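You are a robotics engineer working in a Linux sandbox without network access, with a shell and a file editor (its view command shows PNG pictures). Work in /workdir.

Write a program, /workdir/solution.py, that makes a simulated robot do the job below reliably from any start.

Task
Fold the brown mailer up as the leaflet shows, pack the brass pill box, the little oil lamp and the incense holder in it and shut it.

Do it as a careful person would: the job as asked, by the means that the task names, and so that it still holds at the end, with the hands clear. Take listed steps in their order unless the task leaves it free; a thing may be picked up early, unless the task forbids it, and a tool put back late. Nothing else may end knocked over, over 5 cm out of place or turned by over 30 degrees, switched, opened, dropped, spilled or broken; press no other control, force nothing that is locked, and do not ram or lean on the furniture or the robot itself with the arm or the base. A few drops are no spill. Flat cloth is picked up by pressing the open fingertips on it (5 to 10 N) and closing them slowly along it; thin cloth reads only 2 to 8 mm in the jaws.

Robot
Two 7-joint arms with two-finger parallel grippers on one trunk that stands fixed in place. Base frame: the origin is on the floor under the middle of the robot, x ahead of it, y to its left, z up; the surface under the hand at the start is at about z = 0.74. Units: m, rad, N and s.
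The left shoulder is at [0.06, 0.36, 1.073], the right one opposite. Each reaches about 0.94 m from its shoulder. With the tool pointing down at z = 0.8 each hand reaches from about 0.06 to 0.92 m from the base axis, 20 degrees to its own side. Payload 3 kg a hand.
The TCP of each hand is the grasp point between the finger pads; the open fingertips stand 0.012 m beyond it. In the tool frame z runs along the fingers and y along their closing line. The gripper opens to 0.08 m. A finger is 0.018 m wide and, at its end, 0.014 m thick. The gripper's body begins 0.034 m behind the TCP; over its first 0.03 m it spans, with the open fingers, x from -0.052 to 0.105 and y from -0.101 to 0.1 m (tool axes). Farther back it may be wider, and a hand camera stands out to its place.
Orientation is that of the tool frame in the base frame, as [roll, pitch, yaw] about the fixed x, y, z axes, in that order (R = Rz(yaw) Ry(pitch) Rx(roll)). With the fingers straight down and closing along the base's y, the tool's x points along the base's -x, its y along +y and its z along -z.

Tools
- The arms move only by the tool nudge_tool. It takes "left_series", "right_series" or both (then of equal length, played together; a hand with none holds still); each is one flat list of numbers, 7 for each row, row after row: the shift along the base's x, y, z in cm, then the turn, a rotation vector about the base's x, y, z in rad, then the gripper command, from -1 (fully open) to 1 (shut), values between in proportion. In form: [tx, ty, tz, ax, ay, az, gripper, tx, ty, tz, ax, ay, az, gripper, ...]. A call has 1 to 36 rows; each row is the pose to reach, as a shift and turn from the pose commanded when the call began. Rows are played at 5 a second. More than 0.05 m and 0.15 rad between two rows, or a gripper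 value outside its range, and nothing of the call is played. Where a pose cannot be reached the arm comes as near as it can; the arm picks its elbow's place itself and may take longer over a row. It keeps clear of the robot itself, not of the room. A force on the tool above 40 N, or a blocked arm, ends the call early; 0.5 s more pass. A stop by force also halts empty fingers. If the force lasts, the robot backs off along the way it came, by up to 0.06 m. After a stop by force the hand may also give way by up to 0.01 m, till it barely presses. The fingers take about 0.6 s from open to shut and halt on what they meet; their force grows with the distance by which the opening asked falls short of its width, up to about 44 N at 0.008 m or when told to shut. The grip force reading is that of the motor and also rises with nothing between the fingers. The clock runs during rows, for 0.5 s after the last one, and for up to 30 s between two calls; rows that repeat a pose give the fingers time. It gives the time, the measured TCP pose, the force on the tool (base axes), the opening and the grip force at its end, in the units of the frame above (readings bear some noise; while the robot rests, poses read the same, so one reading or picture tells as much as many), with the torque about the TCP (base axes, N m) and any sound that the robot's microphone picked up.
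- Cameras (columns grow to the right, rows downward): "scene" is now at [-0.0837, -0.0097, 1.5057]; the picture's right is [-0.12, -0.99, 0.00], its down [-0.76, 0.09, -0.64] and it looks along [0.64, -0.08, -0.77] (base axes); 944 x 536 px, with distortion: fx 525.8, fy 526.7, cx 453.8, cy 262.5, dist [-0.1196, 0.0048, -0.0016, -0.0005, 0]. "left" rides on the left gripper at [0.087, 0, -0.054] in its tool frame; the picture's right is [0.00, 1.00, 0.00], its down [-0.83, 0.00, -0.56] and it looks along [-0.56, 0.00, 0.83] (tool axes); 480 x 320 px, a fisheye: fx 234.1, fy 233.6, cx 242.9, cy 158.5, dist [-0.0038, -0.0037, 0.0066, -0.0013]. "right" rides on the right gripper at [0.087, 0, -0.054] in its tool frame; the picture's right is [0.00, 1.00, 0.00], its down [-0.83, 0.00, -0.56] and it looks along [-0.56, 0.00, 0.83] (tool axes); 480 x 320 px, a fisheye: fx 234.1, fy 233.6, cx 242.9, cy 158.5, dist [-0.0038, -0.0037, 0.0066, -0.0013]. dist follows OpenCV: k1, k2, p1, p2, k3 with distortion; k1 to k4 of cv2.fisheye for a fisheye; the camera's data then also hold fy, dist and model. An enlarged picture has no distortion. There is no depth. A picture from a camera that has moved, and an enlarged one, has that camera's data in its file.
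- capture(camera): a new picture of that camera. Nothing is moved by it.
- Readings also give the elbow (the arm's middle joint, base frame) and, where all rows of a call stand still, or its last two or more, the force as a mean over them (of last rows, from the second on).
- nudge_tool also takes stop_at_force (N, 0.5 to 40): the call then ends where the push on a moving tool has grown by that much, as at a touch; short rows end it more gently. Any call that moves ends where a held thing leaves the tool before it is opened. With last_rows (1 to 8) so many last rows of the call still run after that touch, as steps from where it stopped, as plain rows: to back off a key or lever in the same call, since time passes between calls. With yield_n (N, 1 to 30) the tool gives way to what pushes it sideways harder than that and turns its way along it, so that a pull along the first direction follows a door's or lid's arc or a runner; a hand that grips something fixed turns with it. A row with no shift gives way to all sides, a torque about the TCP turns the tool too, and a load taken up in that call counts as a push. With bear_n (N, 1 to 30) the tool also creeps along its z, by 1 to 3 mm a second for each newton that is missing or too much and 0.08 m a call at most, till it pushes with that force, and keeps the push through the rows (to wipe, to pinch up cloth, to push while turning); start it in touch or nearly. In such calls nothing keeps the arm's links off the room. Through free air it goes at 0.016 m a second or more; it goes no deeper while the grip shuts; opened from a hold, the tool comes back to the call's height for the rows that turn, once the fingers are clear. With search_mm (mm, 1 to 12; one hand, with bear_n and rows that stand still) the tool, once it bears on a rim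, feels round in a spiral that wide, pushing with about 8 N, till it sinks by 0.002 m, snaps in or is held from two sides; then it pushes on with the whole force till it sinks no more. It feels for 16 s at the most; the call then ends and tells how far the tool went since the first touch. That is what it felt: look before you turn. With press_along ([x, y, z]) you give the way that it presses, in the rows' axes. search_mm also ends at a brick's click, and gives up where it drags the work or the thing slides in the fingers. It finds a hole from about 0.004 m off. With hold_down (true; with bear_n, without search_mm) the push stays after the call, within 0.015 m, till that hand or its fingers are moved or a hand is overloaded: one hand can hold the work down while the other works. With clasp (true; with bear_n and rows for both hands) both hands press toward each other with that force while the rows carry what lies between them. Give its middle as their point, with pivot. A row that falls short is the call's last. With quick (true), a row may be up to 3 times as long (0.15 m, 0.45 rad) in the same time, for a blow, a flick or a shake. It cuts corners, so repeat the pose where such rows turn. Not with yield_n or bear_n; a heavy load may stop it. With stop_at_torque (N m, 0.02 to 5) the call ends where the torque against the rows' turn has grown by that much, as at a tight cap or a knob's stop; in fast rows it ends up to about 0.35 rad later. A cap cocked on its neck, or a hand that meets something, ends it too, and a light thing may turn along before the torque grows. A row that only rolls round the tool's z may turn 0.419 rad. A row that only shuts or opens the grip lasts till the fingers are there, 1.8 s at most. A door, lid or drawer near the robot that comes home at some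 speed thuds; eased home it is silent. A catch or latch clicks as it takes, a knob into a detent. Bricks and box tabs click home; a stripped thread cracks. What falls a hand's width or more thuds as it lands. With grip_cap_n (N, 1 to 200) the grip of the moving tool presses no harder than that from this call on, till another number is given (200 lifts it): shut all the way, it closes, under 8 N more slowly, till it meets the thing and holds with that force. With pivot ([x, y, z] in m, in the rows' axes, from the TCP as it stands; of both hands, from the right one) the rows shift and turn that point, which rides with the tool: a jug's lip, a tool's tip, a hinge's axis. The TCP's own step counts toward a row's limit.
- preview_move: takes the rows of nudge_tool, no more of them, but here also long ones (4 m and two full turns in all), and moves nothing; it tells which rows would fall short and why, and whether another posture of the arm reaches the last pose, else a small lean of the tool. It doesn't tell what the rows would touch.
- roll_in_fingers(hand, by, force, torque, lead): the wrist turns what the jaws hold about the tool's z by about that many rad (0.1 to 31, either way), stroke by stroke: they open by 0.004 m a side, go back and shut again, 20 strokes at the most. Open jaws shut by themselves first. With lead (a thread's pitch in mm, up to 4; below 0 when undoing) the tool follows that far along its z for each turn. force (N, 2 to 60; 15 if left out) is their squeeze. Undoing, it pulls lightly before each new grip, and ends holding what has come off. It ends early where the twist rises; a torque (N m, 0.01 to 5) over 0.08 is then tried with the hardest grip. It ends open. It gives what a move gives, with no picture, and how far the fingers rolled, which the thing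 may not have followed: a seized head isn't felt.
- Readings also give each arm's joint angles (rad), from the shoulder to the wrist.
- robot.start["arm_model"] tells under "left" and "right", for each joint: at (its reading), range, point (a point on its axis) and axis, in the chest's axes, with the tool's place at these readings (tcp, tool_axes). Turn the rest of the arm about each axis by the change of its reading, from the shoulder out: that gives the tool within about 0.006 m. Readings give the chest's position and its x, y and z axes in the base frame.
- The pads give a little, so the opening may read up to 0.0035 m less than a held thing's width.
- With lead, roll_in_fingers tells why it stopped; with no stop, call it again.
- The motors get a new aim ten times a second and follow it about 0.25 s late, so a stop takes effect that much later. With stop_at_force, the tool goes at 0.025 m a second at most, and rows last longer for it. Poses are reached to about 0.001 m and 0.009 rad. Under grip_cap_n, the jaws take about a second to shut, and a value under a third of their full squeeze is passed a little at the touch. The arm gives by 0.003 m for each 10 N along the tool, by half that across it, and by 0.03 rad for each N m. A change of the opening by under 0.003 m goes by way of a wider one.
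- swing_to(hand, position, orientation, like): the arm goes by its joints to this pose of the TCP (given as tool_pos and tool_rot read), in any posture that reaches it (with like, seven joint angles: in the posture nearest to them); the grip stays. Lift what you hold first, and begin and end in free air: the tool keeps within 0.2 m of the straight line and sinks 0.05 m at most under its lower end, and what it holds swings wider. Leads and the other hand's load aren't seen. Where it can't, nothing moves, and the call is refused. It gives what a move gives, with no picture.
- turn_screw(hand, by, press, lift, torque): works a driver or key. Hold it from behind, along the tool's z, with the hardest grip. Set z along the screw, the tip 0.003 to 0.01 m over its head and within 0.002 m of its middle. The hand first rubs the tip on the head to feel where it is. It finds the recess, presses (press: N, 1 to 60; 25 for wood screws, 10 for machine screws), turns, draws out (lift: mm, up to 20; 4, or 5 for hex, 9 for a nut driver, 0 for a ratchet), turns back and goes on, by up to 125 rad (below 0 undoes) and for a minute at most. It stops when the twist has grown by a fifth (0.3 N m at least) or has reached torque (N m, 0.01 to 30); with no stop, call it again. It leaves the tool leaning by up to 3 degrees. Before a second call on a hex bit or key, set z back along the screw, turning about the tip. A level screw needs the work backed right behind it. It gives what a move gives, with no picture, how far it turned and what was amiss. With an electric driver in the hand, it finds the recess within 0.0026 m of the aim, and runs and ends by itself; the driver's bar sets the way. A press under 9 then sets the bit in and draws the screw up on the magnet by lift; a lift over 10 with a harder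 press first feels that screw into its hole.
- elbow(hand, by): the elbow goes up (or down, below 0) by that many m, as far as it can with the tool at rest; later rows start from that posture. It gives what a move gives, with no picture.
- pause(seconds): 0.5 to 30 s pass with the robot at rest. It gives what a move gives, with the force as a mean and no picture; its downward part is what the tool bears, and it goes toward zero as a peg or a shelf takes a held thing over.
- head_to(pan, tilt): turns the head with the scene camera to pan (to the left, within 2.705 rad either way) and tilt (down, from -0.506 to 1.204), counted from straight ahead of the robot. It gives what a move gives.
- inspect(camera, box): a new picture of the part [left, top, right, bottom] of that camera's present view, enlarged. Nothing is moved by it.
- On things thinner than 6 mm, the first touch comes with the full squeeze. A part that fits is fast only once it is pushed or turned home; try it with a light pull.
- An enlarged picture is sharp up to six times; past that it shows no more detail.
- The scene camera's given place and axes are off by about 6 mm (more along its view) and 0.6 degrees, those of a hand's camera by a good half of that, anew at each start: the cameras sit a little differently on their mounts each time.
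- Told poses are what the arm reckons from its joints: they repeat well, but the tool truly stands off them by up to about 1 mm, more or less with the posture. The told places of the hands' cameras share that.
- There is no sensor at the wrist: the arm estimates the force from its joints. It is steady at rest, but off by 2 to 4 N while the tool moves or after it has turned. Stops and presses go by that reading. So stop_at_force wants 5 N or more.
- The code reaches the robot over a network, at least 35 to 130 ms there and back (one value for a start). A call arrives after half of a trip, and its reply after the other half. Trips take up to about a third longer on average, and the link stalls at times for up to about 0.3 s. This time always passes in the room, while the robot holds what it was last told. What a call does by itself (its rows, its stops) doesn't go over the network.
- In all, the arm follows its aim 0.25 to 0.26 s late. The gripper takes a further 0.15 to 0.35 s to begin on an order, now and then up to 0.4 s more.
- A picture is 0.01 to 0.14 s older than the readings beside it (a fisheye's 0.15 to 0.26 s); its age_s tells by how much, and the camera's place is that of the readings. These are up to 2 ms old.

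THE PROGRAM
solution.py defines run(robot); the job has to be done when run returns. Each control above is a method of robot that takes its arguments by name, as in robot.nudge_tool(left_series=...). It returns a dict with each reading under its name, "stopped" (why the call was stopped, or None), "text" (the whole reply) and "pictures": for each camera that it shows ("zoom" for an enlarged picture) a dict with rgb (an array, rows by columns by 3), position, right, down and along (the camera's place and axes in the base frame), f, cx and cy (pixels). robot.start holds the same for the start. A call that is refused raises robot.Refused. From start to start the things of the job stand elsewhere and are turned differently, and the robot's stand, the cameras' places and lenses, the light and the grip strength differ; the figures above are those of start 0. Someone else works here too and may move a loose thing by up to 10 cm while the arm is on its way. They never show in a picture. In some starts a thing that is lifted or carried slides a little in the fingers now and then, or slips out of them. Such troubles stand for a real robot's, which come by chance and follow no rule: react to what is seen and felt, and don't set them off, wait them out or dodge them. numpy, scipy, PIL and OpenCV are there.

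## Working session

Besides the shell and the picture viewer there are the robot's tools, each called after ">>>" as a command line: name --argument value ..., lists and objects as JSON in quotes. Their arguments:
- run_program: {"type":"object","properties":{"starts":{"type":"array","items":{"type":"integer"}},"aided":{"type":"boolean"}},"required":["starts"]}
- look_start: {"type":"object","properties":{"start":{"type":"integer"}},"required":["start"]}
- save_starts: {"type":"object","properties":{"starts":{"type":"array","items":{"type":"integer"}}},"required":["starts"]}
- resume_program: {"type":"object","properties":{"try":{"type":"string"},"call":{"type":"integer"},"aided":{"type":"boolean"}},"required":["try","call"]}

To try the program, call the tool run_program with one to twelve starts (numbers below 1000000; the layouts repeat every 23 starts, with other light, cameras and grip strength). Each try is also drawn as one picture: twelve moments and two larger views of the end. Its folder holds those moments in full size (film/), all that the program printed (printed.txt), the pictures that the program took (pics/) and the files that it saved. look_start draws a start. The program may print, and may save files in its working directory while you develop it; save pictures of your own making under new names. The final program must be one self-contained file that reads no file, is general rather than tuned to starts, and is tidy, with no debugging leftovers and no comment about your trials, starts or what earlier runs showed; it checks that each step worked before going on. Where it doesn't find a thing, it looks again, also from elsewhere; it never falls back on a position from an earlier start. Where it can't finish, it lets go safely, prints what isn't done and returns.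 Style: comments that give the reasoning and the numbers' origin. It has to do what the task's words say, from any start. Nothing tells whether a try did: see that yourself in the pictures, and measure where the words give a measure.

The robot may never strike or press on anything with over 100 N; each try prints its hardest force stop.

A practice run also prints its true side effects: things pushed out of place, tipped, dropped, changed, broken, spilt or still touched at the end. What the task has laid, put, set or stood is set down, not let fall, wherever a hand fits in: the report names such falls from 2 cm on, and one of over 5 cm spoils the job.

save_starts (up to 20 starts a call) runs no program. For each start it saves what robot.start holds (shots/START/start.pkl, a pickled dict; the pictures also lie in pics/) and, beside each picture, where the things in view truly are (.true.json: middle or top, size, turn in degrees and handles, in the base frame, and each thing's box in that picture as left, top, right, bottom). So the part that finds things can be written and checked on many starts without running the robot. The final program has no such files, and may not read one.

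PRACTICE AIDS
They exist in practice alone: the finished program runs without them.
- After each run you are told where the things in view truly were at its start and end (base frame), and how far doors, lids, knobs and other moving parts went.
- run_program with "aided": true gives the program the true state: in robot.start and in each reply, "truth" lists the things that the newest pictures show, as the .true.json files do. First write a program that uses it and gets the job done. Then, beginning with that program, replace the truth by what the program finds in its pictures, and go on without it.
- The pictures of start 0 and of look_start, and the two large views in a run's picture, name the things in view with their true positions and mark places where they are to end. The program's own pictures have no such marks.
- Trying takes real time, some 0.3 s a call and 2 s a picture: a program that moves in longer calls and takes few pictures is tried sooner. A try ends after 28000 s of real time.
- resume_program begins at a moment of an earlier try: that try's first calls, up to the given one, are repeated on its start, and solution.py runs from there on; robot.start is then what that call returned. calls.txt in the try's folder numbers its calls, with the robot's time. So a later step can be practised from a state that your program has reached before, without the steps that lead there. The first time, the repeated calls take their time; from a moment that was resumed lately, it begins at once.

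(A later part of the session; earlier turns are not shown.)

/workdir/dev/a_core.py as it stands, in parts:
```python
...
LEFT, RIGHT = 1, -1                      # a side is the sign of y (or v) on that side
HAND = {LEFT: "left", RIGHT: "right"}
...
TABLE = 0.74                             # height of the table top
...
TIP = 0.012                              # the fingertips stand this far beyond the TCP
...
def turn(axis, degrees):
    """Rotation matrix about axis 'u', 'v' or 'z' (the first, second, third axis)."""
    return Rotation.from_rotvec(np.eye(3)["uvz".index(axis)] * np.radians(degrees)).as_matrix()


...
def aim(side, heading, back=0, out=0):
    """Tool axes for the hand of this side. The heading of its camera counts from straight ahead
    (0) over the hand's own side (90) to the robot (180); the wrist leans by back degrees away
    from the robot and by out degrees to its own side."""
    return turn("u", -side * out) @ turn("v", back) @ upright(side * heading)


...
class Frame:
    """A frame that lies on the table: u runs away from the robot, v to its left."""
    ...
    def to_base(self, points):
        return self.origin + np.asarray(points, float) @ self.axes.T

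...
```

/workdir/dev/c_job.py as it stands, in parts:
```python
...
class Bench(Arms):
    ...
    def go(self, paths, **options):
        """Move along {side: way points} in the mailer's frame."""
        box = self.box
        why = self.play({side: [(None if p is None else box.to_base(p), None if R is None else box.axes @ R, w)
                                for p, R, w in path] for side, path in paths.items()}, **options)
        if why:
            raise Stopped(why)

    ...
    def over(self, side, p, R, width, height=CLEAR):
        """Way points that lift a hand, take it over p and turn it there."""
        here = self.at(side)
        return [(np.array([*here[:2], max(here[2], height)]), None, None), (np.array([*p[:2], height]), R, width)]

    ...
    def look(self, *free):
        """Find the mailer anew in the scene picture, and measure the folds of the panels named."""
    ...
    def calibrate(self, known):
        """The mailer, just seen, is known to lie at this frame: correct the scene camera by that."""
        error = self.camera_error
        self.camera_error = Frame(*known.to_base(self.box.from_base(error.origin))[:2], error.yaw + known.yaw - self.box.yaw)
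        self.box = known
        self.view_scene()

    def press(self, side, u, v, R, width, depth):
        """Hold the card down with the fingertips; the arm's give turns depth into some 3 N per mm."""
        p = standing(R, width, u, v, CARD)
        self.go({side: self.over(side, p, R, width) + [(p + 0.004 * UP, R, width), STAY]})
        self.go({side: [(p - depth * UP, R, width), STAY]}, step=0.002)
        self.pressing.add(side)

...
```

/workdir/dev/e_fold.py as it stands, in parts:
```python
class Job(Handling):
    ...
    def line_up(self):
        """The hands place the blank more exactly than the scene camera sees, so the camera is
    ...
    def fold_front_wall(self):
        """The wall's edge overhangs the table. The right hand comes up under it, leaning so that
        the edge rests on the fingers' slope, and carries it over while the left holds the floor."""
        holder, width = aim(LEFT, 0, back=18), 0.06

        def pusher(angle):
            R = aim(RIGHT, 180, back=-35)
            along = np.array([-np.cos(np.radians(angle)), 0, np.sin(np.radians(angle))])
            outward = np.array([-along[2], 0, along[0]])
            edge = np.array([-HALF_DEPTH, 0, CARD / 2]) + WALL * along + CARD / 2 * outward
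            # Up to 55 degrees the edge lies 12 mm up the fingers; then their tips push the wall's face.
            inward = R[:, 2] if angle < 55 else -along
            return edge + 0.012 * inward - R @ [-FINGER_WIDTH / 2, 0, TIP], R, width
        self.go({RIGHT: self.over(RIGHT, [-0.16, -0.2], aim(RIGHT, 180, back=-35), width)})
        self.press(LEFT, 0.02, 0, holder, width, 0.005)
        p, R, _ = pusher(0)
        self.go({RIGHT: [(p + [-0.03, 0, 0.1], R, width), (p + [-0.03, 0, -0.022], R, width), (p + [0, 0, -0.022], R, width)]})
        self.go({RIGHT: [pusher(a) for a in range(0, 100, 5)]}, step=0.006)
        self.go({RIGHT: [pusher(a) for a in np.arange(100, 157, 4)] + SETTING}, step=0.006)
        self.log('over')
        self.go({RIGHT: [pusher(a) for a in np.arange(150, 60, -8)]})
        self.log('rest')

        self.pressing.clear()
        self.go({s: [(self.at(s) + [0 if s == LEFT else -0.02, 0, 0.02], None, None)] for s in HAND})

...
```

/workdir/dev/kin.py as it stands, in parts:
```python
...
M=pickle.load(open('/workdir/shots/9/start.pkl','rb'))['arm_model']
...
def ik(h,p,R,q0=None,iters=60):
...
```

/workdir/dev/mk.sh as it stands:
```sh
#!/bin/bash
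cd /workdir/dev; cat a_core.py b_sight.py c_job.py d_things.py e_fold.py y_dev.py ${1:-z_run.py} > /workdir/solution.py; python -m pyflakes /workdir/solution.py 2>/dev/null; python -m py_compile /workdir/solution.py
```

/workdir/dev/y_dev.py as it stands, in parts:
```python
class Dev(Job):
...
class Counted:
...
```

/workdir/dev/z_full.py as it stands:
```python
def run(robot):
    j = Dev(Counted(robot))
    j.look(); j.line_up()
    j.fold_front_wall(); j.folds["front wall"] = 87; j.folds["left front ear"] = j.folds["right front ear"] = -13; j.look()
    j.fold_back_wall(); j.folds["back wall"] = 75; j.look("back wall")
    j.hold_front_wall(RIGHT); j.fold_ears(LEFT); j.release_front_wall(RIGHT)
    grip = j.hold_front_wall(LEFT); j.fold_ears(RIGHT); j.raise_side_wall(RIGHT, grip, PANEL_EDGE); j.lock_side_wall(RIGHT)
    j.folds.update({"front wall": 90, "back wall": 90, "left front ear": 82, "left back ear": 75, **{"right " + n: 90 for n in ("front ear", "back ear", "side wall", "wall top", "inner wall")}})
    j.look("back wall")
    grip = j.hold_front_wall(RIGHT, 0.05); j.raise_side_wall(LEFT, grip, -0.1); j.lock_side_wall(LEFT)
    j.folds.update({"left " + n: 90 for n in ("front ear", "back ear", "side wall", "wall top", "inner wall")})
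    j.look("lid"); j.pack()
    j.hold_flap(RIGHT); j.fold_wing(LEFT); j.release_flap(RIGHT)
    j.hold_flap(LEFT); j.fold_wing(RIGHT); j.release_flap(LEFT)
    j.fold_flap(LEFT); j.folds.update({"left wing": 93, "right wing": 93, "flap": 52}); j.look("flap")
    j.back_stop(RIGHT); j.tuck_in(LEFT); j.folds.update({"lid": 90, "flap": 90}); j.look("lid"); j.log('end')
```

```bash
cd /workdir/dev; tail -3 ../runs/046_start17/calls.txt | cut -c1-600; grep -l preview_move *.py old/*.py; grep -h -B3 -A10 preview_move c_test.py | head -60; cat clear.py t4.py kin.py
```

```text
80 140.1 s capture
81 140.6 s capture
82 144.7 s nudge_tool
e5.py
e9.py
import sys; sys.path.insert(0,'/workdir/dev')
exec(open('/workdir/dev/lib0.py').read()); exec(open('/workdir/dev/lib1.py').read())
def parts(w):
    h=w/2; P={}
    for s,n in ((1,'+'),(-1,'-')):
        P['tip'+n]=((-.009,.009),sorted((s*h,s*(h+.0135))),(-.006,.012))
        P['shank'+n]=((-.009,.009),sorted((s*(h+.003),s*(h+.02))),(-.015,-.006))
        P['shank2'+n]=((-.01,.01),sorted((s*(h+.003),s*(h+.026))),(-.034,-.015))
    P['body']=((-.02,.02),(-.101,.101),(-.11,-.034)); P['block']=((-.053,-.02),(-.025,.025),(-.084,-.045))
    P['cam']=((.075,.114),(-.022,.022),(-.09,-.049)); P['brk']=((.02,.08),(-.015,.015),(-.11,-.07))
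    P['wrist']=((-.045,.045),(-.045,.045),(-.2,-.11))
    return {k:np.array(v) for k,v in P.items()}
def surf(b,d=0.005):
    ax=[np.linspace(lo,hi,max(2,int((hi-lo)/d)+1)) for lo,hi in b]; G=np.stack(np.meshgrid(*ax,indexing='ij'),-1)
    m=np.zeros(G.shape[:3],bool); m[[0,-1]]=m[:,[0,-1]]=m[:,:,[0,-1]]=True; return G[m]
def sd(P,b):
    q=np.abs(P-b.mean(1))-(b[:,1]-b[:,0])/2
def fill(poly,d=0.003):
    poly=np.array(poly); lo,hi=poly.min(0),poly.max(0)
    G=np.stack(np.meshgrid(np.arange(lo[0],hi[0],d),np.arange(lo[1],hi[1],d)),-1).reshape(-1,2); G=G[[cv2.pointPolygonTest(poly.astype(np.float32),(float(x),float(y)),False)>0 for x,y in G]]
    E=[a+(b-a)*t for a,b in zip(poly,np.roll(poly,-1,0)) for t in np.linspace(0,1,max(2,int(np.linalg.norm(b-a)/d)))]
    G=np.r_[G,E]; return np.c_[G,np.full(len(G),.0015)]
def rect(u0,u1,v0,v1): return [(u0,v0),(u1,v0),(u1,v1),(u0,v1)]
PAN={'floor':(None,None,None,fill(rect(-.0565,.0565,-.098,.098))),
 'fw':('floor',(-.0565,0),(0,1),fill(rect(-.1195,-.0565,-.095,.095))),
 'bw':('floor',(.0565,0),(0,-1),fill(rect(.0565,.1192,-.095,.095))),
 'lid':('bw',(.1192,0),(0,-1),fill(rect(.1192,.229,-.088,.088))),
 'tf':('lid',(.229,0),(0,-1),fill([(.229,-.083),(.272,-.083),(.288,-.067),(.288,.067),(.272,.083),(.229,.083)]))}
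for s,n in ((1,'l'),(-1,'r')):
    M=lambda p:[(u,s*v) for u,v in p]
    for k,e,w in ((-1,'fe','fw'),(1,'be','bw')):
        PAN[n+e]=(w,(0,s*.095),(s,0),fill(M([(k*.06,.095),(k*.06,.148),(k*.102,.148),(k*.116,.125),(k*.117,.095)])))
    PAN[n+'ow']=('floor',(0,s*.0983),(s,0),fill(M(rect(-.058,.058,.0983,.1614))))
    PAN[n+'wt']=(n+'ow',(0,s*.1614),(s,0),fill(M(rect(-.055,.055,.1614,.1681))))
    PAN[n+'iw']=(n+'wt',(0,s*.1681),(s,0),fill(M([(-.0545,.1681),(.0545,.1681),(.052,.231),(-.052,.231)])))
    PAN[n+'w']=('lid',(0,s*.088),(s,0),fill(M([(.122,.088),(.125,.101),(.135,.116),(.15,.13),(.17,.142),(.205,.142),(.224,.088)])))
def blank(**a):
    T={}; out={}
    for n,(par,piv,ax,pts) in PAN.items():
        if par is None: R,t=np.eye(3),np.zeros(3)
        else:
            Q=rv(np.array([*ax,0])*rad(a.get(n,0))); c=np.array([*piv,.0015]); R0,t0=T[par]; R,t=R0@Q,t0+R0@(c-Q@c)
        T[n]=(R,t); out[n]=pts@R.T+t
    return out
def check(hand,B=None,other=None,lim=0.012,skip=()):
    p,R,w=hand; res=[]
    for k,b in parts(w).items():
        if k.startswith(skip) and skip: continue
        S=surf(b)@R.T+p; res.append((S[:,2].min(),k,'table'))
        for n,P in (B or {}).items(): res.append((sd((P-p)@R,b).min()-.0015,k,n))
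        if other:
            for k2,b2 in parts(other[2]).items(): res.append((sd((S-other[0])@other[1],b2).min(),k,'o.'+k2))
    return ' '.join('%s/%s=%.0f'%(k,n,d*1000) for d,k,n in sorted(res) if d<lim)
exec(open('/workdir/dev/clear.py').read())
ns={}; exec(open('/workdir/dev/a_core.py').read(),ns)
aim,turn,tip_corners=ns['aim'],ns['turn'],ns['tip_corners']
CARD=.003;HD=.0565
base=dict(fw=90,bw=90,lfe=90,rfe=90,lbe=90,rbe=90,low=90,row=90,lwt=90,rwt=90,liw=90,riw=90)
def peg(side,angle,yaw,out,r,z,back=0):
    R = turn("z", side * yaw) @ aim(side, 270, out=out)
    a = np.radians(angle)
    along, outward = np.array([-np.sin(a), side * np.cos(a), 0]), np.array([np.cos(a), side * np.sin(a), 0])
    corners = tip_corners(R, 0); middle = corners.mean(0)
    tip = np.array([HD, side * 0.088, z]) + r * along + (CARD / 2 - ((corners - middle) @ outward).min()) * outward
    return tip - middle, R, 0
for yaw,out,r in ((0,75,.04),(0,60,.04),(10,70,.036),(0,75,.034)):
    print(yaw,out,r)
    for a in (-20,0,30,60,90,120,140,150,158):
        B=blank(lw=max(a,0),**base)
        print('  ',a,check(peg(1,a,yaw,out,r,.135),B,lim=.008,skip=('tip',)))
import pickle, numpy as np
from scipy.spatial.transform import Rotation as Rot
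from scipy.optimize import least_squares
M=pickle.load(open('/workdir/shots/9/start.pkl','rb'))['arm_model']
CH=np.array([0,0,1.073])
def rod(a,t):
    K=np.array([[0,-a[2],a[1]],[a[2],0,-a[0]],[-a[1],a[0],0]]); return np.eye(3)+np.sin(t)*K+(1-np.cos(t))*K@K
def fk(h,q):
    m=M[h]; R=np.eye(3); t=np.zeros(3); pts=[]; axs=[]
    for a,p,q0,qi in zip(m['axis'],m['point'],m['at'],q):
        a=np.array(a)/np.linalg.norm(a); p=np.array(p)
        pts.append(R@p+t+CH); axs.append(R@a)
        Ri=rod(a,qi-q0); t=t+R@(p-Ri@p); R=R@Ri
    return R@np.array(m['tcp'])+t+CH, R@np.array(m['tool_axes']).T, np.array(pts), np.array(axs)
def ik(h,p,R,q0=None,iters=60):
    m=M[h]; lo,hi=np.array(m['range']).T; q=np.array(m['at'] if q0 is None else q0,float)
    for i in range(iters):
        P,Q,pts,axs=fk(h,q); e=np.r_[p-P,0.3*Rot.from_matrix(R@Q.T).as_rotvec()]
        if np.abs(e).max()<1e-4: break
        J=np.r_[np.cross(axs,P-pts).T,0.3*axs.T]; w=np.ones(7)
        for _ in range(3):
            Jw=J*w; dq=w*(Jw.T@np.linalg.solve(Jw@Jw.T+1e-4*np.eye(6),e))
            dq*=min(1,0.2/(np.abs(dq).max()+1e-9))
            bad=((q+dq>hi)&(dq>0))|((q+dq<lo)&(dq<0))
            if not bad.any(): break
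            w[bad]=0.0
        q=np.clip(q+dq*min(1,0.3/(np.abs(dq).max()+1e-9)),lo,hi)
    return q,np.abs(e).max(),np.minimum(q-lo,hi-q),pts
```

View /workdir/runs/046_start17/film.png

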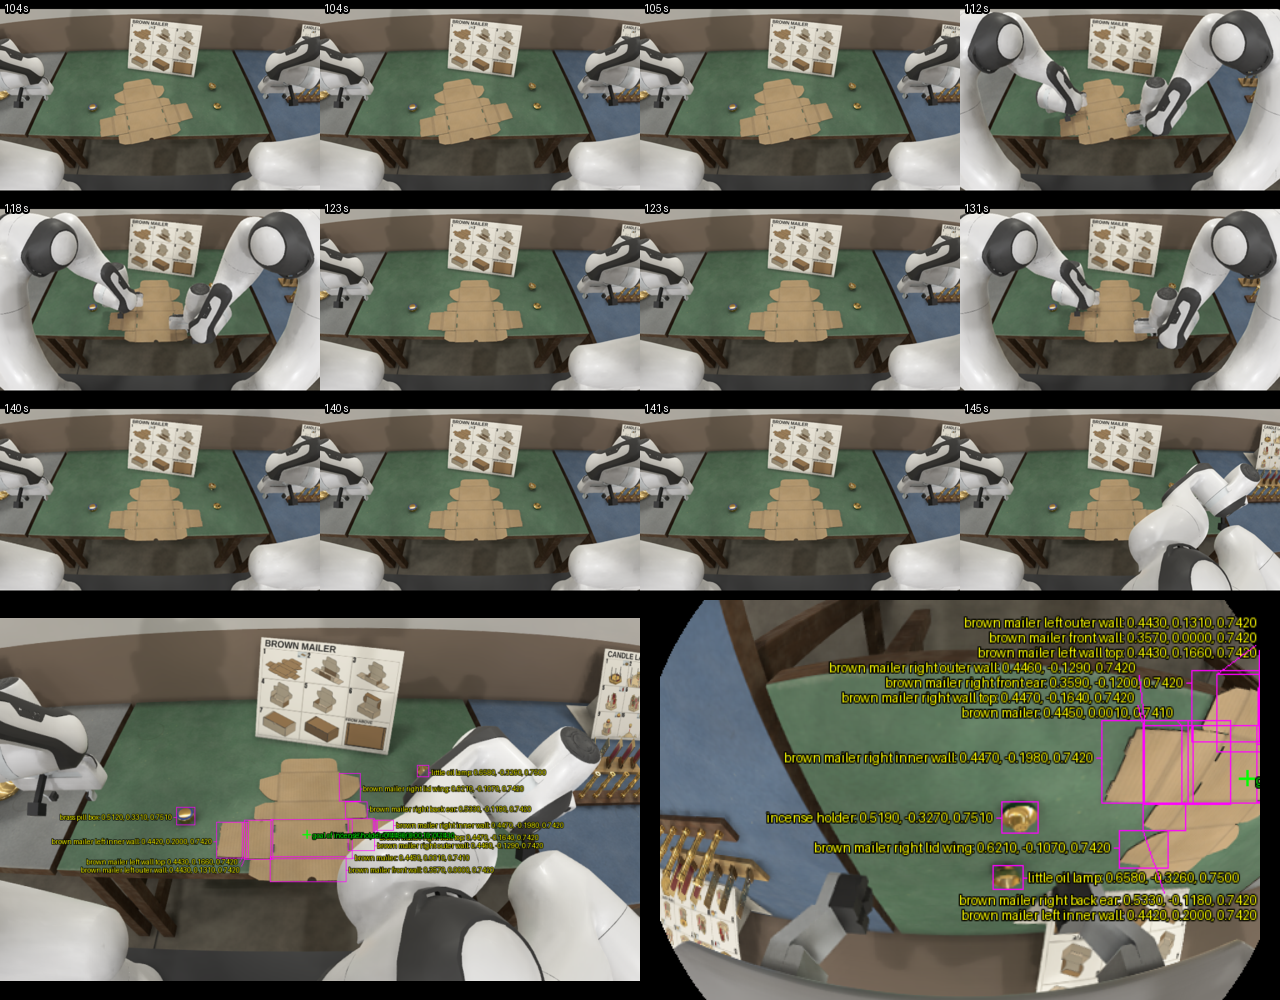

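```bash
cd /workdir/dev; cat >> y_dev.py <<'EOF'


def preview(j, paths):
    series = {}
    for side, path in paths.items():
        p0, R0, _ = j.goal[side]
        series[HAND[side] + "_series"] = [float(n) for p, R, w in path for n in (*(j.box.to_base(p) - p0) * 100, *Rotation.from_matrix(j.box.axes @ R @ R0.T).as_rotvec(), 0)]
    try:
        return j.robot.preview_move(**series)["text"]
    except j.robot.Refused as e:
        return 'REF ' + str(e)
EOF
cat > z_t.py <<'EOF'


def run(robot):
    j = Dev(Counted(robot, 81)); j.box = Frame(0.444, 0, 0)
    for back, out, v in ((-35,0,0),(-30,0,0),(-25,0,0),(-20,0,0),(-35,15,-.03),(-35,25,-.03),(-35,35,-.03),(-30,20,-.03),(-40,35,-.03)):
        R = turn("v", back) @ aim(RIGHT, 180, out=out)
        P = lambda u, v, z: (np.array([u, v, z]) - TIP * R[:, 2], R, 0)
        print(back, out, preview(j, {RIGHT: [P(-.1, -.25, .13), P(-.15, v, .1), P(-.15, v, -.035), P(-.12, v, -.01), P(-.07, v, .05), P(0, v, .03)]})[:330].replace('\n', ' '))
EOF
./mk.sh z_t.py
```

```text
(no output)
```

>>> resume_program --try "046_start17" --call 81

```text
start 17: the program ran to its end; ended at 142 s after 9 calls; force stops 0; side effects: none; picture: runs/047_start17/film.png
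truly, at the start (base frame, m): brown mailer middle [0.445, 0.047, 0.741], turned -77.0 degrees; brass pill box middle [0.493, 0.33, 0.751], turned -109.0 degrees; brown mailer inside top [0.448, 0.048, 0.743], turned -77.0 degrees; little oil lamp middle [0.636, -0.243, 0.75], turned 165.0 degrees; incense holder middle [0.405, -0.184, 0.751], turned 43.0 degrees; brown mailer right inner wall middle [0.49, -0.147, 0.741], turned to 0.0 degrees (shut 90.0, open 0.0); brown mailer right wall top middle [0.482, -0.113, 0.741], turned to 0.0 degrees (shut 90.0, open 0.0); brown mailer right outer wall middle [0.474, -0.079, 0.741], turned to -0.0 degrees (shut 90.0, open 0.0); brown mailer left back ear middle [0.501, 0.184, 0.741], turned to 0.0 degrees (shut 90.0, open 0.0); brown mailer left wall top middle [0.407, 0.208, 0.741], turned to 0.0 degrees (shut 90.0, open 0.0); brown mailer left outer wall middle [0.415, 0.174, 0.741], turned to -0.0 degrees (shut 90.0, open 0.0); brown mailer right back ear middle [0.556, -0.05, 0.741], turned to 0.0 degrees (shut 90.0, open 0.0); brown mailer left inner wall middle [0.399, 0.241, 0.741], turned to 0.0 degrees (shut 90.0, open 0.0); brown mailer right front ear middle [0.388, -0.09, 0.741], turned to -0.0 degrees (shut 90.0, open 0.0); brown mailer left lid wing middle [0.589, 0.194, 0.741], turned to 0.0 degrees (shut 90.0, open 0.0); brown mailer back wall middle [0.53, 0.067, 0.741], turned to -0.0 degrees (shut 90.0, open 0.0)
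truly, at the end (base frame, m): brown mailer middle [0.445, 0.001, 0.741], turned -89.0 degrees; brass pill box middle [0.512, 0.331, 0.751], turned -109.0 degrees; brown mailer inside top [0.449, 0.001, 0.743], turned -89.0 degrees; little oil lamp middle [0.658, -0.326, 0.75], turned 104.0 degrees; incense holder middle [0.519, -0.327, 0.751], turned 43.0 degrees; lantern column middle [0.562, -0.78, 0.8], turned -90.0 degrees; lantern column middle [0.562, -0.83, 0.8], turned -90.0 degrees; brown mailer left inner wall middle [0.442, 0.2, 0.742], turned to 0.0 degrees (shut 90.0, open 0.0); brown mailer right inner wall middle [0.447, -0.198, 0.742], turned to -0.0 degrees (shut 90.0, open 0.0); brown mailer left wall top middle [0.443, 0.166, 0.742], turned to 0.1 degrees (shut 90.0, open 0.0); brown mailer right wall top middle [0.447, -0.164, 0.742], turned to -0.0 degrees (shut 90.0, open 0.0); lantern column middle [0.562, -0.88, 0.8], turned -90.0 degrees; pierced brass panel middle [0.698, -0.803, 0.799], turned -30.0 degrees; brown mailer left outer wall middle [0.443, 0.131, 0.742], turned to 0.0 degrees (shut 90.0, open 0.0); brown mailer right outer wall middle [0.446, -0.129, 0.742], turned to 0.0 degrees (shut 90.0, open 0.0); brown mailer right front ear middle [0.359, -0.12, 0.742], turned to 1.4 degrees (shut 90.0, open 0.0)
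truly, parts that move: brown mailer right inner wall turns from 90 (shut) to 0 (open) degrees: 0 at the start, 0 to 0 on the way, -0 at the end; brown mailer right wall top turns from 90 (shut) to 0 (open) degrees: 0 at the start, 0 to 0 on the way, -0 at the end; brown mailer right outer wall turns from 90 (shut) to 0 (open) degrees: -0 at the start, -0 to -0 on the way, 0 at the end; brown mailer left back ear turns from 90 (shut) to 0 (open) degrees: 0 at the start, 0 to 1 on the way, 1 at the end; brown mailer left wall top turns from 90 (shut) to 0 (open) degrees: 0 at the start, 0 to 0.1 on the way, 0.1 at the end; brown mailer left outer wall turns from 90 (shut) to 0 (open) degrees: -0 at the start, -0 to -0 on the way, 0 at the end; brown mailer right back ear turns from 90 (shut) to 0 (open) degrees: 0 at the start, 0 to 0 on the way, 0 at the end; brown mailer left inner wall turns from 90 (shut) to 0 (open) degrees: 0 at the start, 0 to 0 on the way, 0 at the end
-35 0 right hand would fall short: row 1, 2, 3 (row 1: joint 4 at its end (1 is at the shoulder); short by 0.137 m and 0.297 rad; another posture of the arm reaches the last pose)
-30 0 right hand would fall short: row 1, 2, 3 (row 1: joint 4 at its end (1 is at the shoulder); short by 0.125 m and 0.227 rad; another posture of the arm reaches the last pose)
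-25 0 right hand would fall short: row 1, 2, 3 (row 1: joint 4 at its end (1 is at the shoulder); short by 0.105 m and 0.157 rad; another posture of the arm reaches the last pose)
-20 0 right hand would fall short: row 1, 2, 3 (row 1: joint 4 at its end (1 is at the shoulder); short by 0.081 m and 0.087 rad; another posture of the arm reaches the last pose)
-35 15 right hand would fall short: row 1, 2, 3 (row 1: joint 4 at its end (1 is at the shoulder); short by 0.128 m and 0.297 rad; another posture of the arm reaches the last pose)
-35 25 right hand would fall short: row 1, 2, 3, 4 (row 1: joint 4 at its end (1 is at the shoulder); short by 0.123 m and 0.314 rad; another posture of the arm reaches the last pose)
-35 35 right hand would fall short: row 1, 2, 3, 4, 5 (row 1: joint 4 at its end (1 is at the shoulder); short by 0.107 m and 0.314 rad; another posture of the arm reaches the last pose)
-30 20 right hand would fall short: row 1, 2, 3 (row 1: joint 4 at its end (1 is at the shoulder); short by 0.113 m and 0.244 rad; another posture of the arm reaches the last pose)
-40 35 right hand would fall short: row 1, 2, 3, 4, 5, 6 (row 1: joint 4 at its end (1 is at the shoulder); short by 0.119 m and 0.384 rad; another posture of the arm reaches the last pose)
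```

```bash
cd /workdir/dev; cat > t9.py <<'EOF'
exec(open('/workdir/dev/kin.py').read()); exec(open('/workdir/dev/a_core.py').read())
np.set_printoptions(precision=2,suppress=True)
print(np.array(M['right']['range']).T)
X=0.444
for back,out,v in ((-35,0,0),(-30,0,0),(-25,0,0),(-35,0,.05),(-30,0,.05),(-35,-15,.03),(-30,-15,.04),(-35,0,.1)):
    R = turn("v", back) @ aim(RIGHT, 180, out=out); q=None; o=[]
    q=ik('right',np.array([.42,-.2,.9]),aim(RIGHT,180))[0]
    for u,z in ((-.08,.13),(-.13,.05),(-.13,-.03),(-.11,-.01),(-.07,.05)):
        q,e,m,pts=ik('right',np.array([X+u,v,TABLE+z])-TIP*R[:,2],R,q); o.append('%.0f/%.2f(j%d)'%(e*1e3,m.min(),m.argmin()+1))
    print(back,out,v,*o,q)
EOF
python t9.py
```

```text
[[-2.86 -1.73 -2.86  0.1  -2.86 -0.58 -3.65]
 [ 2.86  1.73  2.86  3.04  2.86  3.12  2.08]]
-35 0 0 0/0.11(j7) 0/0.11(j7) 0/0.02(j7) 0/0.07(j7) 0/0.19(j7) [ 2.06  0.75 -1.09  2.58 -0.68 -0.14  1.89]
-30 0 0 0/0.01(j7) 0/0.01(j7) 0/0.01(j7) 0/0.06(j7) 0/0.18(j7) [ 1.9   0.62 -1.    2.55 -0.82 -0.07  1.9 ]
-25 0 0 0/0.18(j7) 0/0.08(j7) 0/0.00(j7) 0/0.05(j7) 0/0.20(j7) [ 1.65  0.48 -0.8   2.52 -0.92  0.02  1.88]
-35 0 0.05 0/0.03(j7) 0/0.03(j7) 0/0.03(j7) 0/0.08(j7) 0/0.20(j7) [ 1.98  0.71 -0.97  2.45 -0.67  0.    1.88]
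-30 0 0.05 0/0.02(j7) 0/0.04(j7) 0/0.01(j7) 0/0.06(j7) 0/0.19(j7) [ 1.78  0.58 -0.82  2.42 -0.79  0.07  1.89]
-35 -15 0.03 0/0.03(j7) 0/0.04(j7) 0/0.03(j7) 0/0.07(j7) 0/0.20(j7) [ 1.8   0.57 -0.74  2.36 -0.71  0.45  1.88]
-30 -15 0.04 0/0.15(j7) 0/0.03(j7) 0/0.05(j7) 0/0.11(j7) 0/0.25(j7) [ 1.55  0.49 -0.52  2.31 -0.74  0.52  1.83]
-35 0 0.1 0/0.03(j7) 0/0.00(j7) 0/0.00(j7) 0/0.05(j7) 0/0.18(j7) [ 1.86  0.68 -0.82  2.3  -0.69  0.14  1.9 ]
```

```bash
cd /workdir/dev; cat > z_t.py <<'EOF'


def run(robot):
    j = Dev(Counted(robot, 81)); j.box = Frame(0.444, 0, 0)
    for back, out, v in ((-35,0,0),(-30,0,0),(-25,0,0),(-35,0,.05),(-30,0,.05),(-35,-15,.03),(-35,0,.1),(-35,0,.15)):
        R = turn("v", back) @ aim(RIGHT, 180, out=out)
        P = lambda u, v, z, R=R: (np.array([u, v, z]) - TIP * R[:, 2], R, 0)
        print(back, out, v, preview(j, {RIGHT: [P(-.06, v, .1, aim(RIGHT, 180)), P(-.08, v, .06), P(-.135, v, .02), P(-.135, v, -.035), P(-.12, v, -.01), P(-.07, v, .05), P(0, v, .03)]})[:330].replace('\n', ' '))
EOF
./mk.sh z_t.py
```

```text
(no output)
```

>>> resume_program --try "046_start17" --call 81

```text
start 17: the program ran to its end; ended at 142 s after 8 calls; force stops 0; side effects: none; picture: runs/048_start17/film.png
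truly, at the start (base frame, m): brown mailer middle [0.445, 0.047, 0.741], turned -77.0 degrees; brass pill box middle [0.493, 0.33, 0.751], turned -109.0 degrees; brown mailer inside top [0.448, 0.048, 0.743], turned -77.0 degrees; little oil lamp middle [0.636, -0.243, 0.75], turned 165.0 degrees; incense holder middle [0.405, -0.184, 0.751], turned 43.0 degrees; brown mailer right inner wall middle [0.49, -0.147, 0.741], turned to 0.0 degrees (shut 90.0, open 0.0); brown mailer right wall top middle [0.482, -0.113, 0.741], turned to 0.0 degrees (shut 90.0, open 0.0); brown mailer right outer wall middle [0.474, -0.079, 0.741], turned to -0.0 degrees (shut 90.0, open 0.0); brown mailer left back ear middle [0.501, 0.184, 0.741], turned to 0.0 degrees (shut 90.0, open 0.0); brown mailer left wall top middle [0.407, 0.208, 0.741], turned to 0.0 degrees (shut 90.0, open 0.0); brown mailer left outer wall middle [0.415, 0.174, 0.741], turned to -0.0 degrees (shut 90.0, open 0.0); brown mailer right back ear middle [0.556, -0.05, 0.741], turned to 0.0 degrees (shut 90.0, open 0.0); brown mailer left inner wall middle [0.399, 0.241, 0.741], turned to 0.0 degrees (shut 90.0, open 0.0); brown mailer right front ear middle [0.388, -0.09, 0.741], turned to -0.0 degrees (shut 90.0, open 0.0); brown mailer left lid wing middle [0.589, 0.194, 0.741], turned to 0.0 degrees (shut 90.0, open 0.0); brown mailer back wall middle [0.53, 0.067, 0.741], turned to -0.0 degrees (shut 90.0, open 0.0)
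truly, at the end (base frame, m): brown mailer middle [0.445, 0.001, 0.741], turned -89.0 degrees; brass pill box middle [0.512, 0.331, 0.751], turned -109.0 degrees; brown mailer inside top [0.449, 0.001, 0.743], turned -89.0 degrees; little oil lamp middle [0.658, -0.326, 0.75], turned 104.0 degrees; incense holder middle [0.519, -0.327, 0.751], turned 43.0 degrees; lantern column middle [0.562, -0.78, 0.8], turned -90.0 degrees; lantern column middle [0.562, -0.83, 0.8], turned -90.0 degrees; brown mailer left inner wall middle [0.442, 0.2, 0.742], turned to 0.0 degrees (shut 90.0, open 0.0); brown mailer right inner wall middle [0.447, -0.198, 0.742], turned to -0.0 degrees (shut 90.0, open 0.0); brown mailer left wall top middle [0.443, 0.166, 0.742], turned to 0.1 degrees (shut 90.0, open 0.0); brown mailer right wall top middle [0.447, -0.164, 0.742], turned to -0.0 degrees (shut 90.0, open 0.0); lantern column middle [0.562, -0.88, 0.8], turned -90.0 degrees; pierced brass panel middle [0.698, -0.803, 0.799], turned -30.0 degrees; brown mailer left outer wall middle [0.443, 0.131, 0.742], turned to 0.0 degrees (shut 90.0, open 0.0); brown mailer right outer wall middle [0.446, -0.129, 0.742], turned to 0.0 degrees (shut 90.0, open 0.0); brown mailer right front ear middle [0.359, -0.12, 0.742], turned to 1.4 degrees (shut 90.0, open 0.0)
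truly, parts that move: brown mailer right inner wall turns from 90 (shut) to 0 (open) degrees: 0 at the start, 0 to 0 on the way, -0 at the end; brown mailer right wall top turns from 90 (shut) to 0 (open) degrees: 0 at the start, 0 to 0 on the way, -0 at the end; brown mailer right outer wall turns from 90 (shut) to 0 (open) degrees: -0 at the start, -0 to -0 on the way, 0 at the end; brown mailer left back ear turns from 90 (shut) to 0 (open) degrees: 0 at the start, 0 to 0 on the way, 0 at the end; brown mailer left wall top turns from 90 (shut) to 0 (open) degrees: 0 at the start, 0 to 0.1 on the way, 0.1 at the end; brown mailer left outer wall turns from 90 (shut) to 0 (open) degrees: -0 at the start, -0 to -0 on the way, 0 at the end; brown mailer right back ear turns from 90 (shut) to 0 (open) degrees: 0 at the start, 0 to 0 on the way, 0 at the end; brown mailer left inner wall turns from 90 (shut) to 0 (open) degrees: 0 at the start, 0 to 0 on the way, 0 at the end
-35 0 0 every row is in reach
-30 0 0 every row is in reach
-25 0 0 every row is in reach
-35 0 0.05 every row is in reach
-30 0 0.05 every row is in reach
-35 -15 0.03 every row is in reach
-35 0 0.1 every row is in reach
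-35 0 0.15 every row is in reach
```

```bash
cd /workdir/dev; python - <<'EOF'
s=open('e_fold.py').read()
a=s.index("        self.go({RIGHT: self.over(RIGHT, [-0.16, -0.2]")
b=s.index("        self.go({RIGHT: [pusher(a) for a in range(0, 100, 5)]}")
s=s[:a]+'''        p, R, _ = pusher(0)
        # The wrist leans only when it is before the robot's middle; nearer its shoulder the elbow can't bend enough.
        self.go({RIGHT: self.over(RIGHT, [-0.06, 0], aim(RIGHT, 180), width) + [
            (p + [0.02, 0, 0.08], R, width), (p + [-0.02, 0, 0.03], R, width), (p + [-0.02, 0, -0.022], R, width)]})
        self.press(LEFT, 0.02, 0, holder, width, 0.005)
        self.go({RIGHT: [(p + [0, 0, -0.022], R, width)]})
'''+s[b:]
open('e_fold.py','w').write(s)
s=open('z_full.py').read()
open('z_t.py','w').write(s.replace("Counted(robot)","Counted(robot, 81)").replace("j.look(); j.line_up()","j.box = Frame(0.438, -0.01, 1); j.look(); j.calibrate(Frame(0.444, 0.001, 1))"))
EOF
./mk.sh z_t.py
```

```text
(no output)
```

>>> resume_program --try "046_start17" --call 81 --aided true

```text
start 17: the program crashed; ended at 428 s after 88 calls; force stops 0; side effects: none; picture: runs/049_start17/film.png
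truly, at the start (base frame, m): brown mailer middle [0.445, 0.047, 0.741], turned -77.0 degrees; brass pill box middle [0.493, 0.33, 0.751], turned -109.0 degrees; brown mailer inside top [0.448, 0.048, 0.743], turned -77.0 degrees; little oil lamp middle [0.636, -0.243, 0.75], turned 165.0 degrees; incense holder middle [0.405, -0.184, 0.751], turned 43.0 degrees; brown mailer right inner wall middle [0.49, -0.147, 0.741], turned to 0.0 degrees (shut 90.0, open 0.0); brown mailer right wall top middle [0.482, -0.113, 0.741], turned to 0.0 degrees (shut 90.0, open 0.0); brown mailer right outer wall middle [0.474, -0.079, 0.741], turned to -0.0 degrees (shut 90.0, open 0.0); brown mailer left back ear middle [0.501, 0.184, 0.741], turned to 0.0 degrees (shut 90.0, open 0.0); brown mailer left wall top middle [0.407, 0.208, 0.741], turned to 0.0 degrees (shut 90.0, open 0.0); brown mailer left outer wall middle [0.415, 0.174, 0.741], turned to -0.0 degrees (shut 90.0, open 0.0); brown mailer right back ear middle [0.556, -0.05, 0.741], turned to 0.0 degrees (shut 90.0, open 0.0); brown mailer left inner wall middle [0.399, 0.241, 0.741], turned to 0.0 degrees (shut 90.0, open 0.0); brown mailer right front ear middle [0.388, -0.09, 0.741], turned to -0.0 degrees (shut 90.0, open 0.0); brown mailer left lid wing middle [0.589, 0.194, 0.741], turned to 0.0 degrees (shut 90.0, open 0.0); brown mailer back wall middle [0.53, 0.067, 0.741], turned to -0.0 degrees (shut 90.0, open 0.0)
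truly, at the end (base frame, m): brown mailer middle [0.396, -0.026, 0.794], turned -97.0 degrees; brass pill box middle [0.512, 0.331, 0.751], turned -109.0 degrees; brown mailer inside top [0.399, -0.027, 0.791], turned -97.0 degrees; little oil lamp middle [0.658, -0.326, 0.75], turned 104.0 degrees; incense holder middle [0.519, -0.327, 0.751], turned 43.0 degrees; lantern column middle [0.562, -0.78, 0.8], turned -90.0 degrees; lantern column middle [0.562, -0.83, 0.8], turned -90.0 degrees; brown mailer right wall top middle [0.427, -0.168, 0.815], turned to 53.4 degrees (shut 90.0, open 0.0); brown mailer left inner wall middle [0.423, 0.171, 0.795], turned to 0.6 degrees (shut 90.0, open 0.0); brown mailer right inner wall middle [0.449, -0.143, 0.823], turned to 41.2 degrees (shut 90.0, open 0.0); brown mailer right outer wall middle [0.404, -0.146, 0.803], turned to 52.0 degrees (shut 90.0, open 0.0); brown mailer right front ear middle [0.399, -0.125, 0.836], turned to 85.0 degrees (shut 90.0, open 0.0); brown mailer left wall top middle [0.418, 0.137, 0.794], turned to 0.6 degrees (shut 90.0, open 0.0); lantern column middle [0.562, -0.88, 0.8], turned -90.0 degrees; pierced brass panel middle [0.698, -0.803, 0.799], turned -30.0 degrees; brown mailer right back ear middle [0.436, -0.134, 0.766], turned to 74.7 degrees (shut 90.0, open 0.0)
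truly, parts that move: brown mailer right inner wall turns from 90 (shut) to 0 (open) degrees: 0 at the start, 0 to 73.4 on the way, 41.2 at the end; brown mailer right wall top turns from 90 (shut) to 0 (open) degrees: 0 at the start, -0.1 to 99 on the way, 53.4 at the end; brown mailer right outer wall turns from 90 (shut) to 0 (open) degrees: -0 at the start, -0 to 90.4 on the way, 52 at the end; brown mailer left back ear turns from 90 (shut) to 0 (open) degrees: 0 at the start, 0 to 126.8 on the way, 73.6 at the end; brown mailer left wall top turns from 90 (shut) to 0 (open) degrees: 0 at the start, -0.9 to 1 on the way, 0.6 at the end; brown mailer left outer wall turns from 90 (shut) to 0 (open) degrees: -0 at the start, -0.7 to 4.2 on the way, 0.6 at the end; brown mailer right back ear turns from 90 (shut) to 0 (open) degrees: 0 at the start, 0 to 127.6 on the way, 74.7 at the end; brown mailer left inner wall turns from 90 (shut) to 0 (open) degrees: 0 at the start, 0 to 1.2 on the way, 0.6 at the end
#131
pinched | l F-3,1,-1 w3 r F4,-1,2 w45 | box 0,0 y0  bw=70 #134
fe | l F-3,1,1 w3 r F5,-4,1 w80 | box 0,0 y0  rfe=140 #138
be start | l F-1,0,0 w3 r F1,-7,3 w80 | box 0,0 y0  rfe=82 #140
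be50 | l F-1,0,0 w3 r F2,-7,1 w80 | box -2,0 y0  rbe=41 #141
be90 | l F-2,2,-2 w3 r F4,-7,1 w80 | box -1,0 y0  rbe=91 #142
be | l F-1,2,-2 w3 r F4,-5,0 w80 | box 1,1 y1  bw=85 rbe=128 #144
be rest | l F-1,2,-1 w3 r F1,-6,1 w80 | box 0,0 y0  rbe=75 #146
rolled | l F-2,0,-1 w3 r F4,-6,1 w0 | box -1,1 y0 t8 bw=70 fw=84 low=4 #147
hooked | l F-1,1,0 w3 r F4,-8,-1 w0 | box 0,1 y0  fw=90 low=1 riw=7 row=14 rwt=8 #149
60 | l F-3,1,-2 w3 r F1,-6,0 w0 | box 0,-1 y0  rfe=87 row=55 #150
95 | l F-1,1,-1 w3 r F3,-7,2 w0 | box 0,0 y0  rbe=91 rfe=90 row=90 #151
rest | l F-1,0,-1 w3 r F3,-3,1 w0 | box 0,0 y0  bw=67 rfe=86 riw=1 row=48 rwt=1 #152
up | l F-1,0,-2 w3 r F0,-4,2 w35 | box 1,0 y0  rbe=85 rfe=89 riw=9 row=80 rwt=10 #154
55 | l F-2,3,-1 w3 r F0,-5,0 w35 | box 1,2 y1  rbe=94 riw=19 row=90 rwt=36 #155
released | l F0,-2,-1 w45 r F1,-1,0 w35 | box 1,4 y1  riw=18 #156
behind | l F-1,1,-1 w0 r F0,-2,2 w36 | box 1,5 y1  fw=88 #157
propped | l F0,-1,0 w0 r F0,-3,2 w35 | box -2,6 y2  bw=89 lid=7 rbe=90 rlw=10 tf=2 #158
135 | l F-1,0,0 w0 r F2,-3,5 w36 | box -3,-3 y5  bw=91 lid=3 riw=44 rwt=99 #159
pinch | l F-1,-1,0 w0 r F1,-1,3 w20 | box -2,-4 y4  riw=71 rwt=92 #160
pressed | l F0,-1,0 w0 r F1,-1,19 w22 | box -2,-3 y4  #161
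free | l F-3,-1,-2 w0 r F2,-2,1 w35 | box -51,-43 y-8 t67 bw=66 lid=0 rbe=75 rfe=85 riw=41 row=52 rwt=53 #163
seen 0.454,0.026,11.3 share 0.09 err 58.1,52.4,18.3 back wall=111 #165
seen 0.288,-0.015,-1.1 share 0.25 err -108.5,11.1,5.9 back wall=59 #165
seen 0.412,0.000,-4.1 share 0.14 err 16.2,26.3,2.9 back wall=98 #167
seen 0.339,-0.024,11.7 share 0.15 err -57.0,1.6,18.7 back wall=85 #167
seen 0.458,-0.006,9.8 share 0.13 err 62.3,20.4,16.8 back wall=116 #169
seen 0.302,-0.048,17.6 share 0.18 err -94.3,-22.0,24.6 back wall=74 #169
Traceback (most recent call last):
  File "solution.py", line 998, in run
    j.look("back wall")
    ~~~~~~^^^^^^^^^^^^^
  File "solution.py", line 452, in look
    raise Failed("the mailer is not to be seen in the shape that it should have")
<run_path>.Failed: the mailer is not to be seen in the shape that it should have
```

```bash
cd /workdir; head -32 runs/049_start17/printed.txt; grep -A8 -E "^(55|propped)" runs/036*/printed.txt | head -40; grep -A8 -E "^55" runs/035*/printed.txt | head -20
```

```text
seen 0.438,-0.008,1.1 share 0.80 err -7.1,-9.5,0.1 #83
over | l F1,0,7 w60 r F-6,-6,19 w60 | box 4,0 y0  fw=147 lfe=-28 rfe=-28 #91
rest | l F1,0,7 w60 r F1,-1,-1 w60 | box 4,0 y0  fw=87 lfe=-13 rfe=-13 #92
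seen 0.447,0.000,1.1 share 0.99 err -0.1,-0.5,0.1 #95
pinched | l F-2,-1,-1 w3 r F3,-6,0 w0 | box 0,1 y0  fw=90 #98
peg | l F-4,7,21 w3 r F3,-5,-1 w0 | box 0,19 y1 t15 bw=2 fw=104 low=3 rlw=4 row=3 #101
held | l F0,6,16 w61 r F0,-7,-3 w0 | box 2,18 y1 t1 bw=21 fw=86 low=1 lid=6 rlw=15 row=1 #104
100 | l F0,4,13 w61 r F7,-6,1 w0 | box 1,17 y1  bw=91 rlw=20 #105
held | l F-6,0,24 w74 r F1,-7,-1 w0 | box 1,17 y1  bw=44 lid=1 rlw=8 #109
100 | l F-6,1,24 w74 r F7,-4,1 w0 | box 1,17 y1  lid=4 rlw=16 #110
130 | l F-5,0,23 w74 r F5,-6,1 w0 | box 0,18 y0 t1 llw=-2 rlw=19 #111
over | l F-5,-1,23 w74 r F4,-5,2 w0 | box -1,18 y0  llw=-4 low=-1 rlw=30 #113
rest | l F-5,0,22 w74 r F2,-6,0 w0 | box -1,18 y0  llw=1 rlw=15 #114
seen 0.446,0.018,1.3 share 0.82 err -0.1,0.0,0.3 back wall=76 #117
pinched | l F0,0,0 w78 r F1,1,1 w3 | box 0,0 y0  bw=72 fw=90 lid=1 #119
fe | l F0,1,0 w80 r F1,0,3 w3 | box 0,0 y1  lfe=140 #123
be start | l F-2,4,1 w80 r F2,-2,5 w3 | box 0,0 y0  lfe=82 #125
be50 | l F0,4,0 w80 r F2,-1,2 w3 | box -1,0 y1  lbe=41 #126
be90 | l F-2,5,1 w80 r F3,-1,2 w3 | box -1,0 y1  lbe=90 #127
be | l F-2,4,0 w80 r F2,-1,4 w3 | box 0,0 y0  bw=80 lbe=127 #129
be rest | l F-2,2,-1 w80 r F1,-3,6 w3 | box 0,0 y0  lbe=74 #131
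pinched | l F-3,1,-1 w3 r F4,-1,2 w45 | box 0,0 y0  bw=70 #134
fe | l F-3,1,1 w3 r F5,-4,1 w80 | box 0,0 y0  rfe=140 #138
be start | l F-1,0,0 w3 r F1,-7,3 w80 | box 0,0 y0  rfe=82 #140
be50 | l F-1,0,0 w3 r F2,-7,1 w80 | box -2,0 y0  rbe=41 #141
be90 | l F-2,2,-2 w3 r F4,-7,1 w80 | box -1,0 y0  rbe=91 #142
be | l F-1,2,-2 w3 r F4,-5,0 w80 | box 1,1 y1  bw=85 rbe=128 #144
be rest | l F-1,2,-1 w3 r F1,-6,1 w80 | box 0,0 y0  rbe=75 #146
rolled | l F-2,0,-1 w3 r F4,-6,1 w0 | box -1,1 y0 t8 bw=70 fw=84 low=4 #147
hooked | l F-1,1,0 w3 r F4,-8,-1 w0 | box 0,1 y0  fw=90 low=1 riw=7 row=14 rwt=8 #149
60 | l F-3,1,-2 w3 r F1,-6,0 w0 | box 0,-1 y0  rfe=87 row=55 #150
95 | l F-1,1,-1 w3 r F3,-7,2 w0 | box 0,0 y0  rbe=91 rfe=90 row=90 #151
55 | l e0,0,1 F-1,4,1 w36 r e1,-1,1 F-6,-2,6 w3 | box 2,-4,1 y0 t0 fw=90 lbe=90 lfe=90 liw=20 low=90 lwt=34 rfe=90 riw=91 row=90 rwt=88
released | l e0,0,0 F-0,1,3 w36 r e-1,0,0 F-5,-1,2 w45 | box 1,-4,1 y0 t0 bw=85 fw=90 lbe=90 lfe=90 liw=19 low=90 lwt=34 rwt=88
behind | l e0,0,0 F-2,-1,3 w36 r e0,-1,-1 F-5,1,2 w0 | box 1,-5,1 y0 t0 bw=85 fw=90 lbe=90 lfe=90 liw=19 low=90 lwt=35 rlw=5
propped | l e0,0,0 F-2,0,2 w36 r e0,-0,0 F-4,1,2 w0 | box -1,-5,1 y-2 t0 bw=90 fw=90 lbe=90 lfe=90 liw=18 low=90 lwt=35 lid=6 rlw=5 tf=2
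135 | l e1,0,1 F-1,-1,4 w36 r e0,-0,0 F-4,1,2 w0 | box -6,4,1 y-6 t0 bw=90 fw=90 lbe=90 lfe=90 liw=44 low=90 lwt=99 lid=2 rlw=5 tf=2
pinch | l e1,0,2 F-2,-2,7 w9 r e0,-0,0 F-4,1,2 w0 | box 3,0,2 y0 t0 bw=90 fw=90 lbe=90 lfe=90 liw=110 low=90 lwt=70 lid=7 rlw=5 tf=2
pressed | l e1,-1,7 F-6,-2,19 w10 r e0,-0,0 F-4,0,2 w0 | box 2,-1,2 y0 t0 bw=91 fw=90 lbe=90 lfe=90 liw=99 low=90 lwt=82 lid=6 rlw=5 tf=2 heard: click, click
free | l e0,-0,0 F1,-2,1 w35 r e0,0,-0 F-5,1,1 w0 | box 2,0,1 y0 t0 lbe=90 lfe=90 liw=98 low=90 lwt=82 rlw=5 row=90 rwt=88
```

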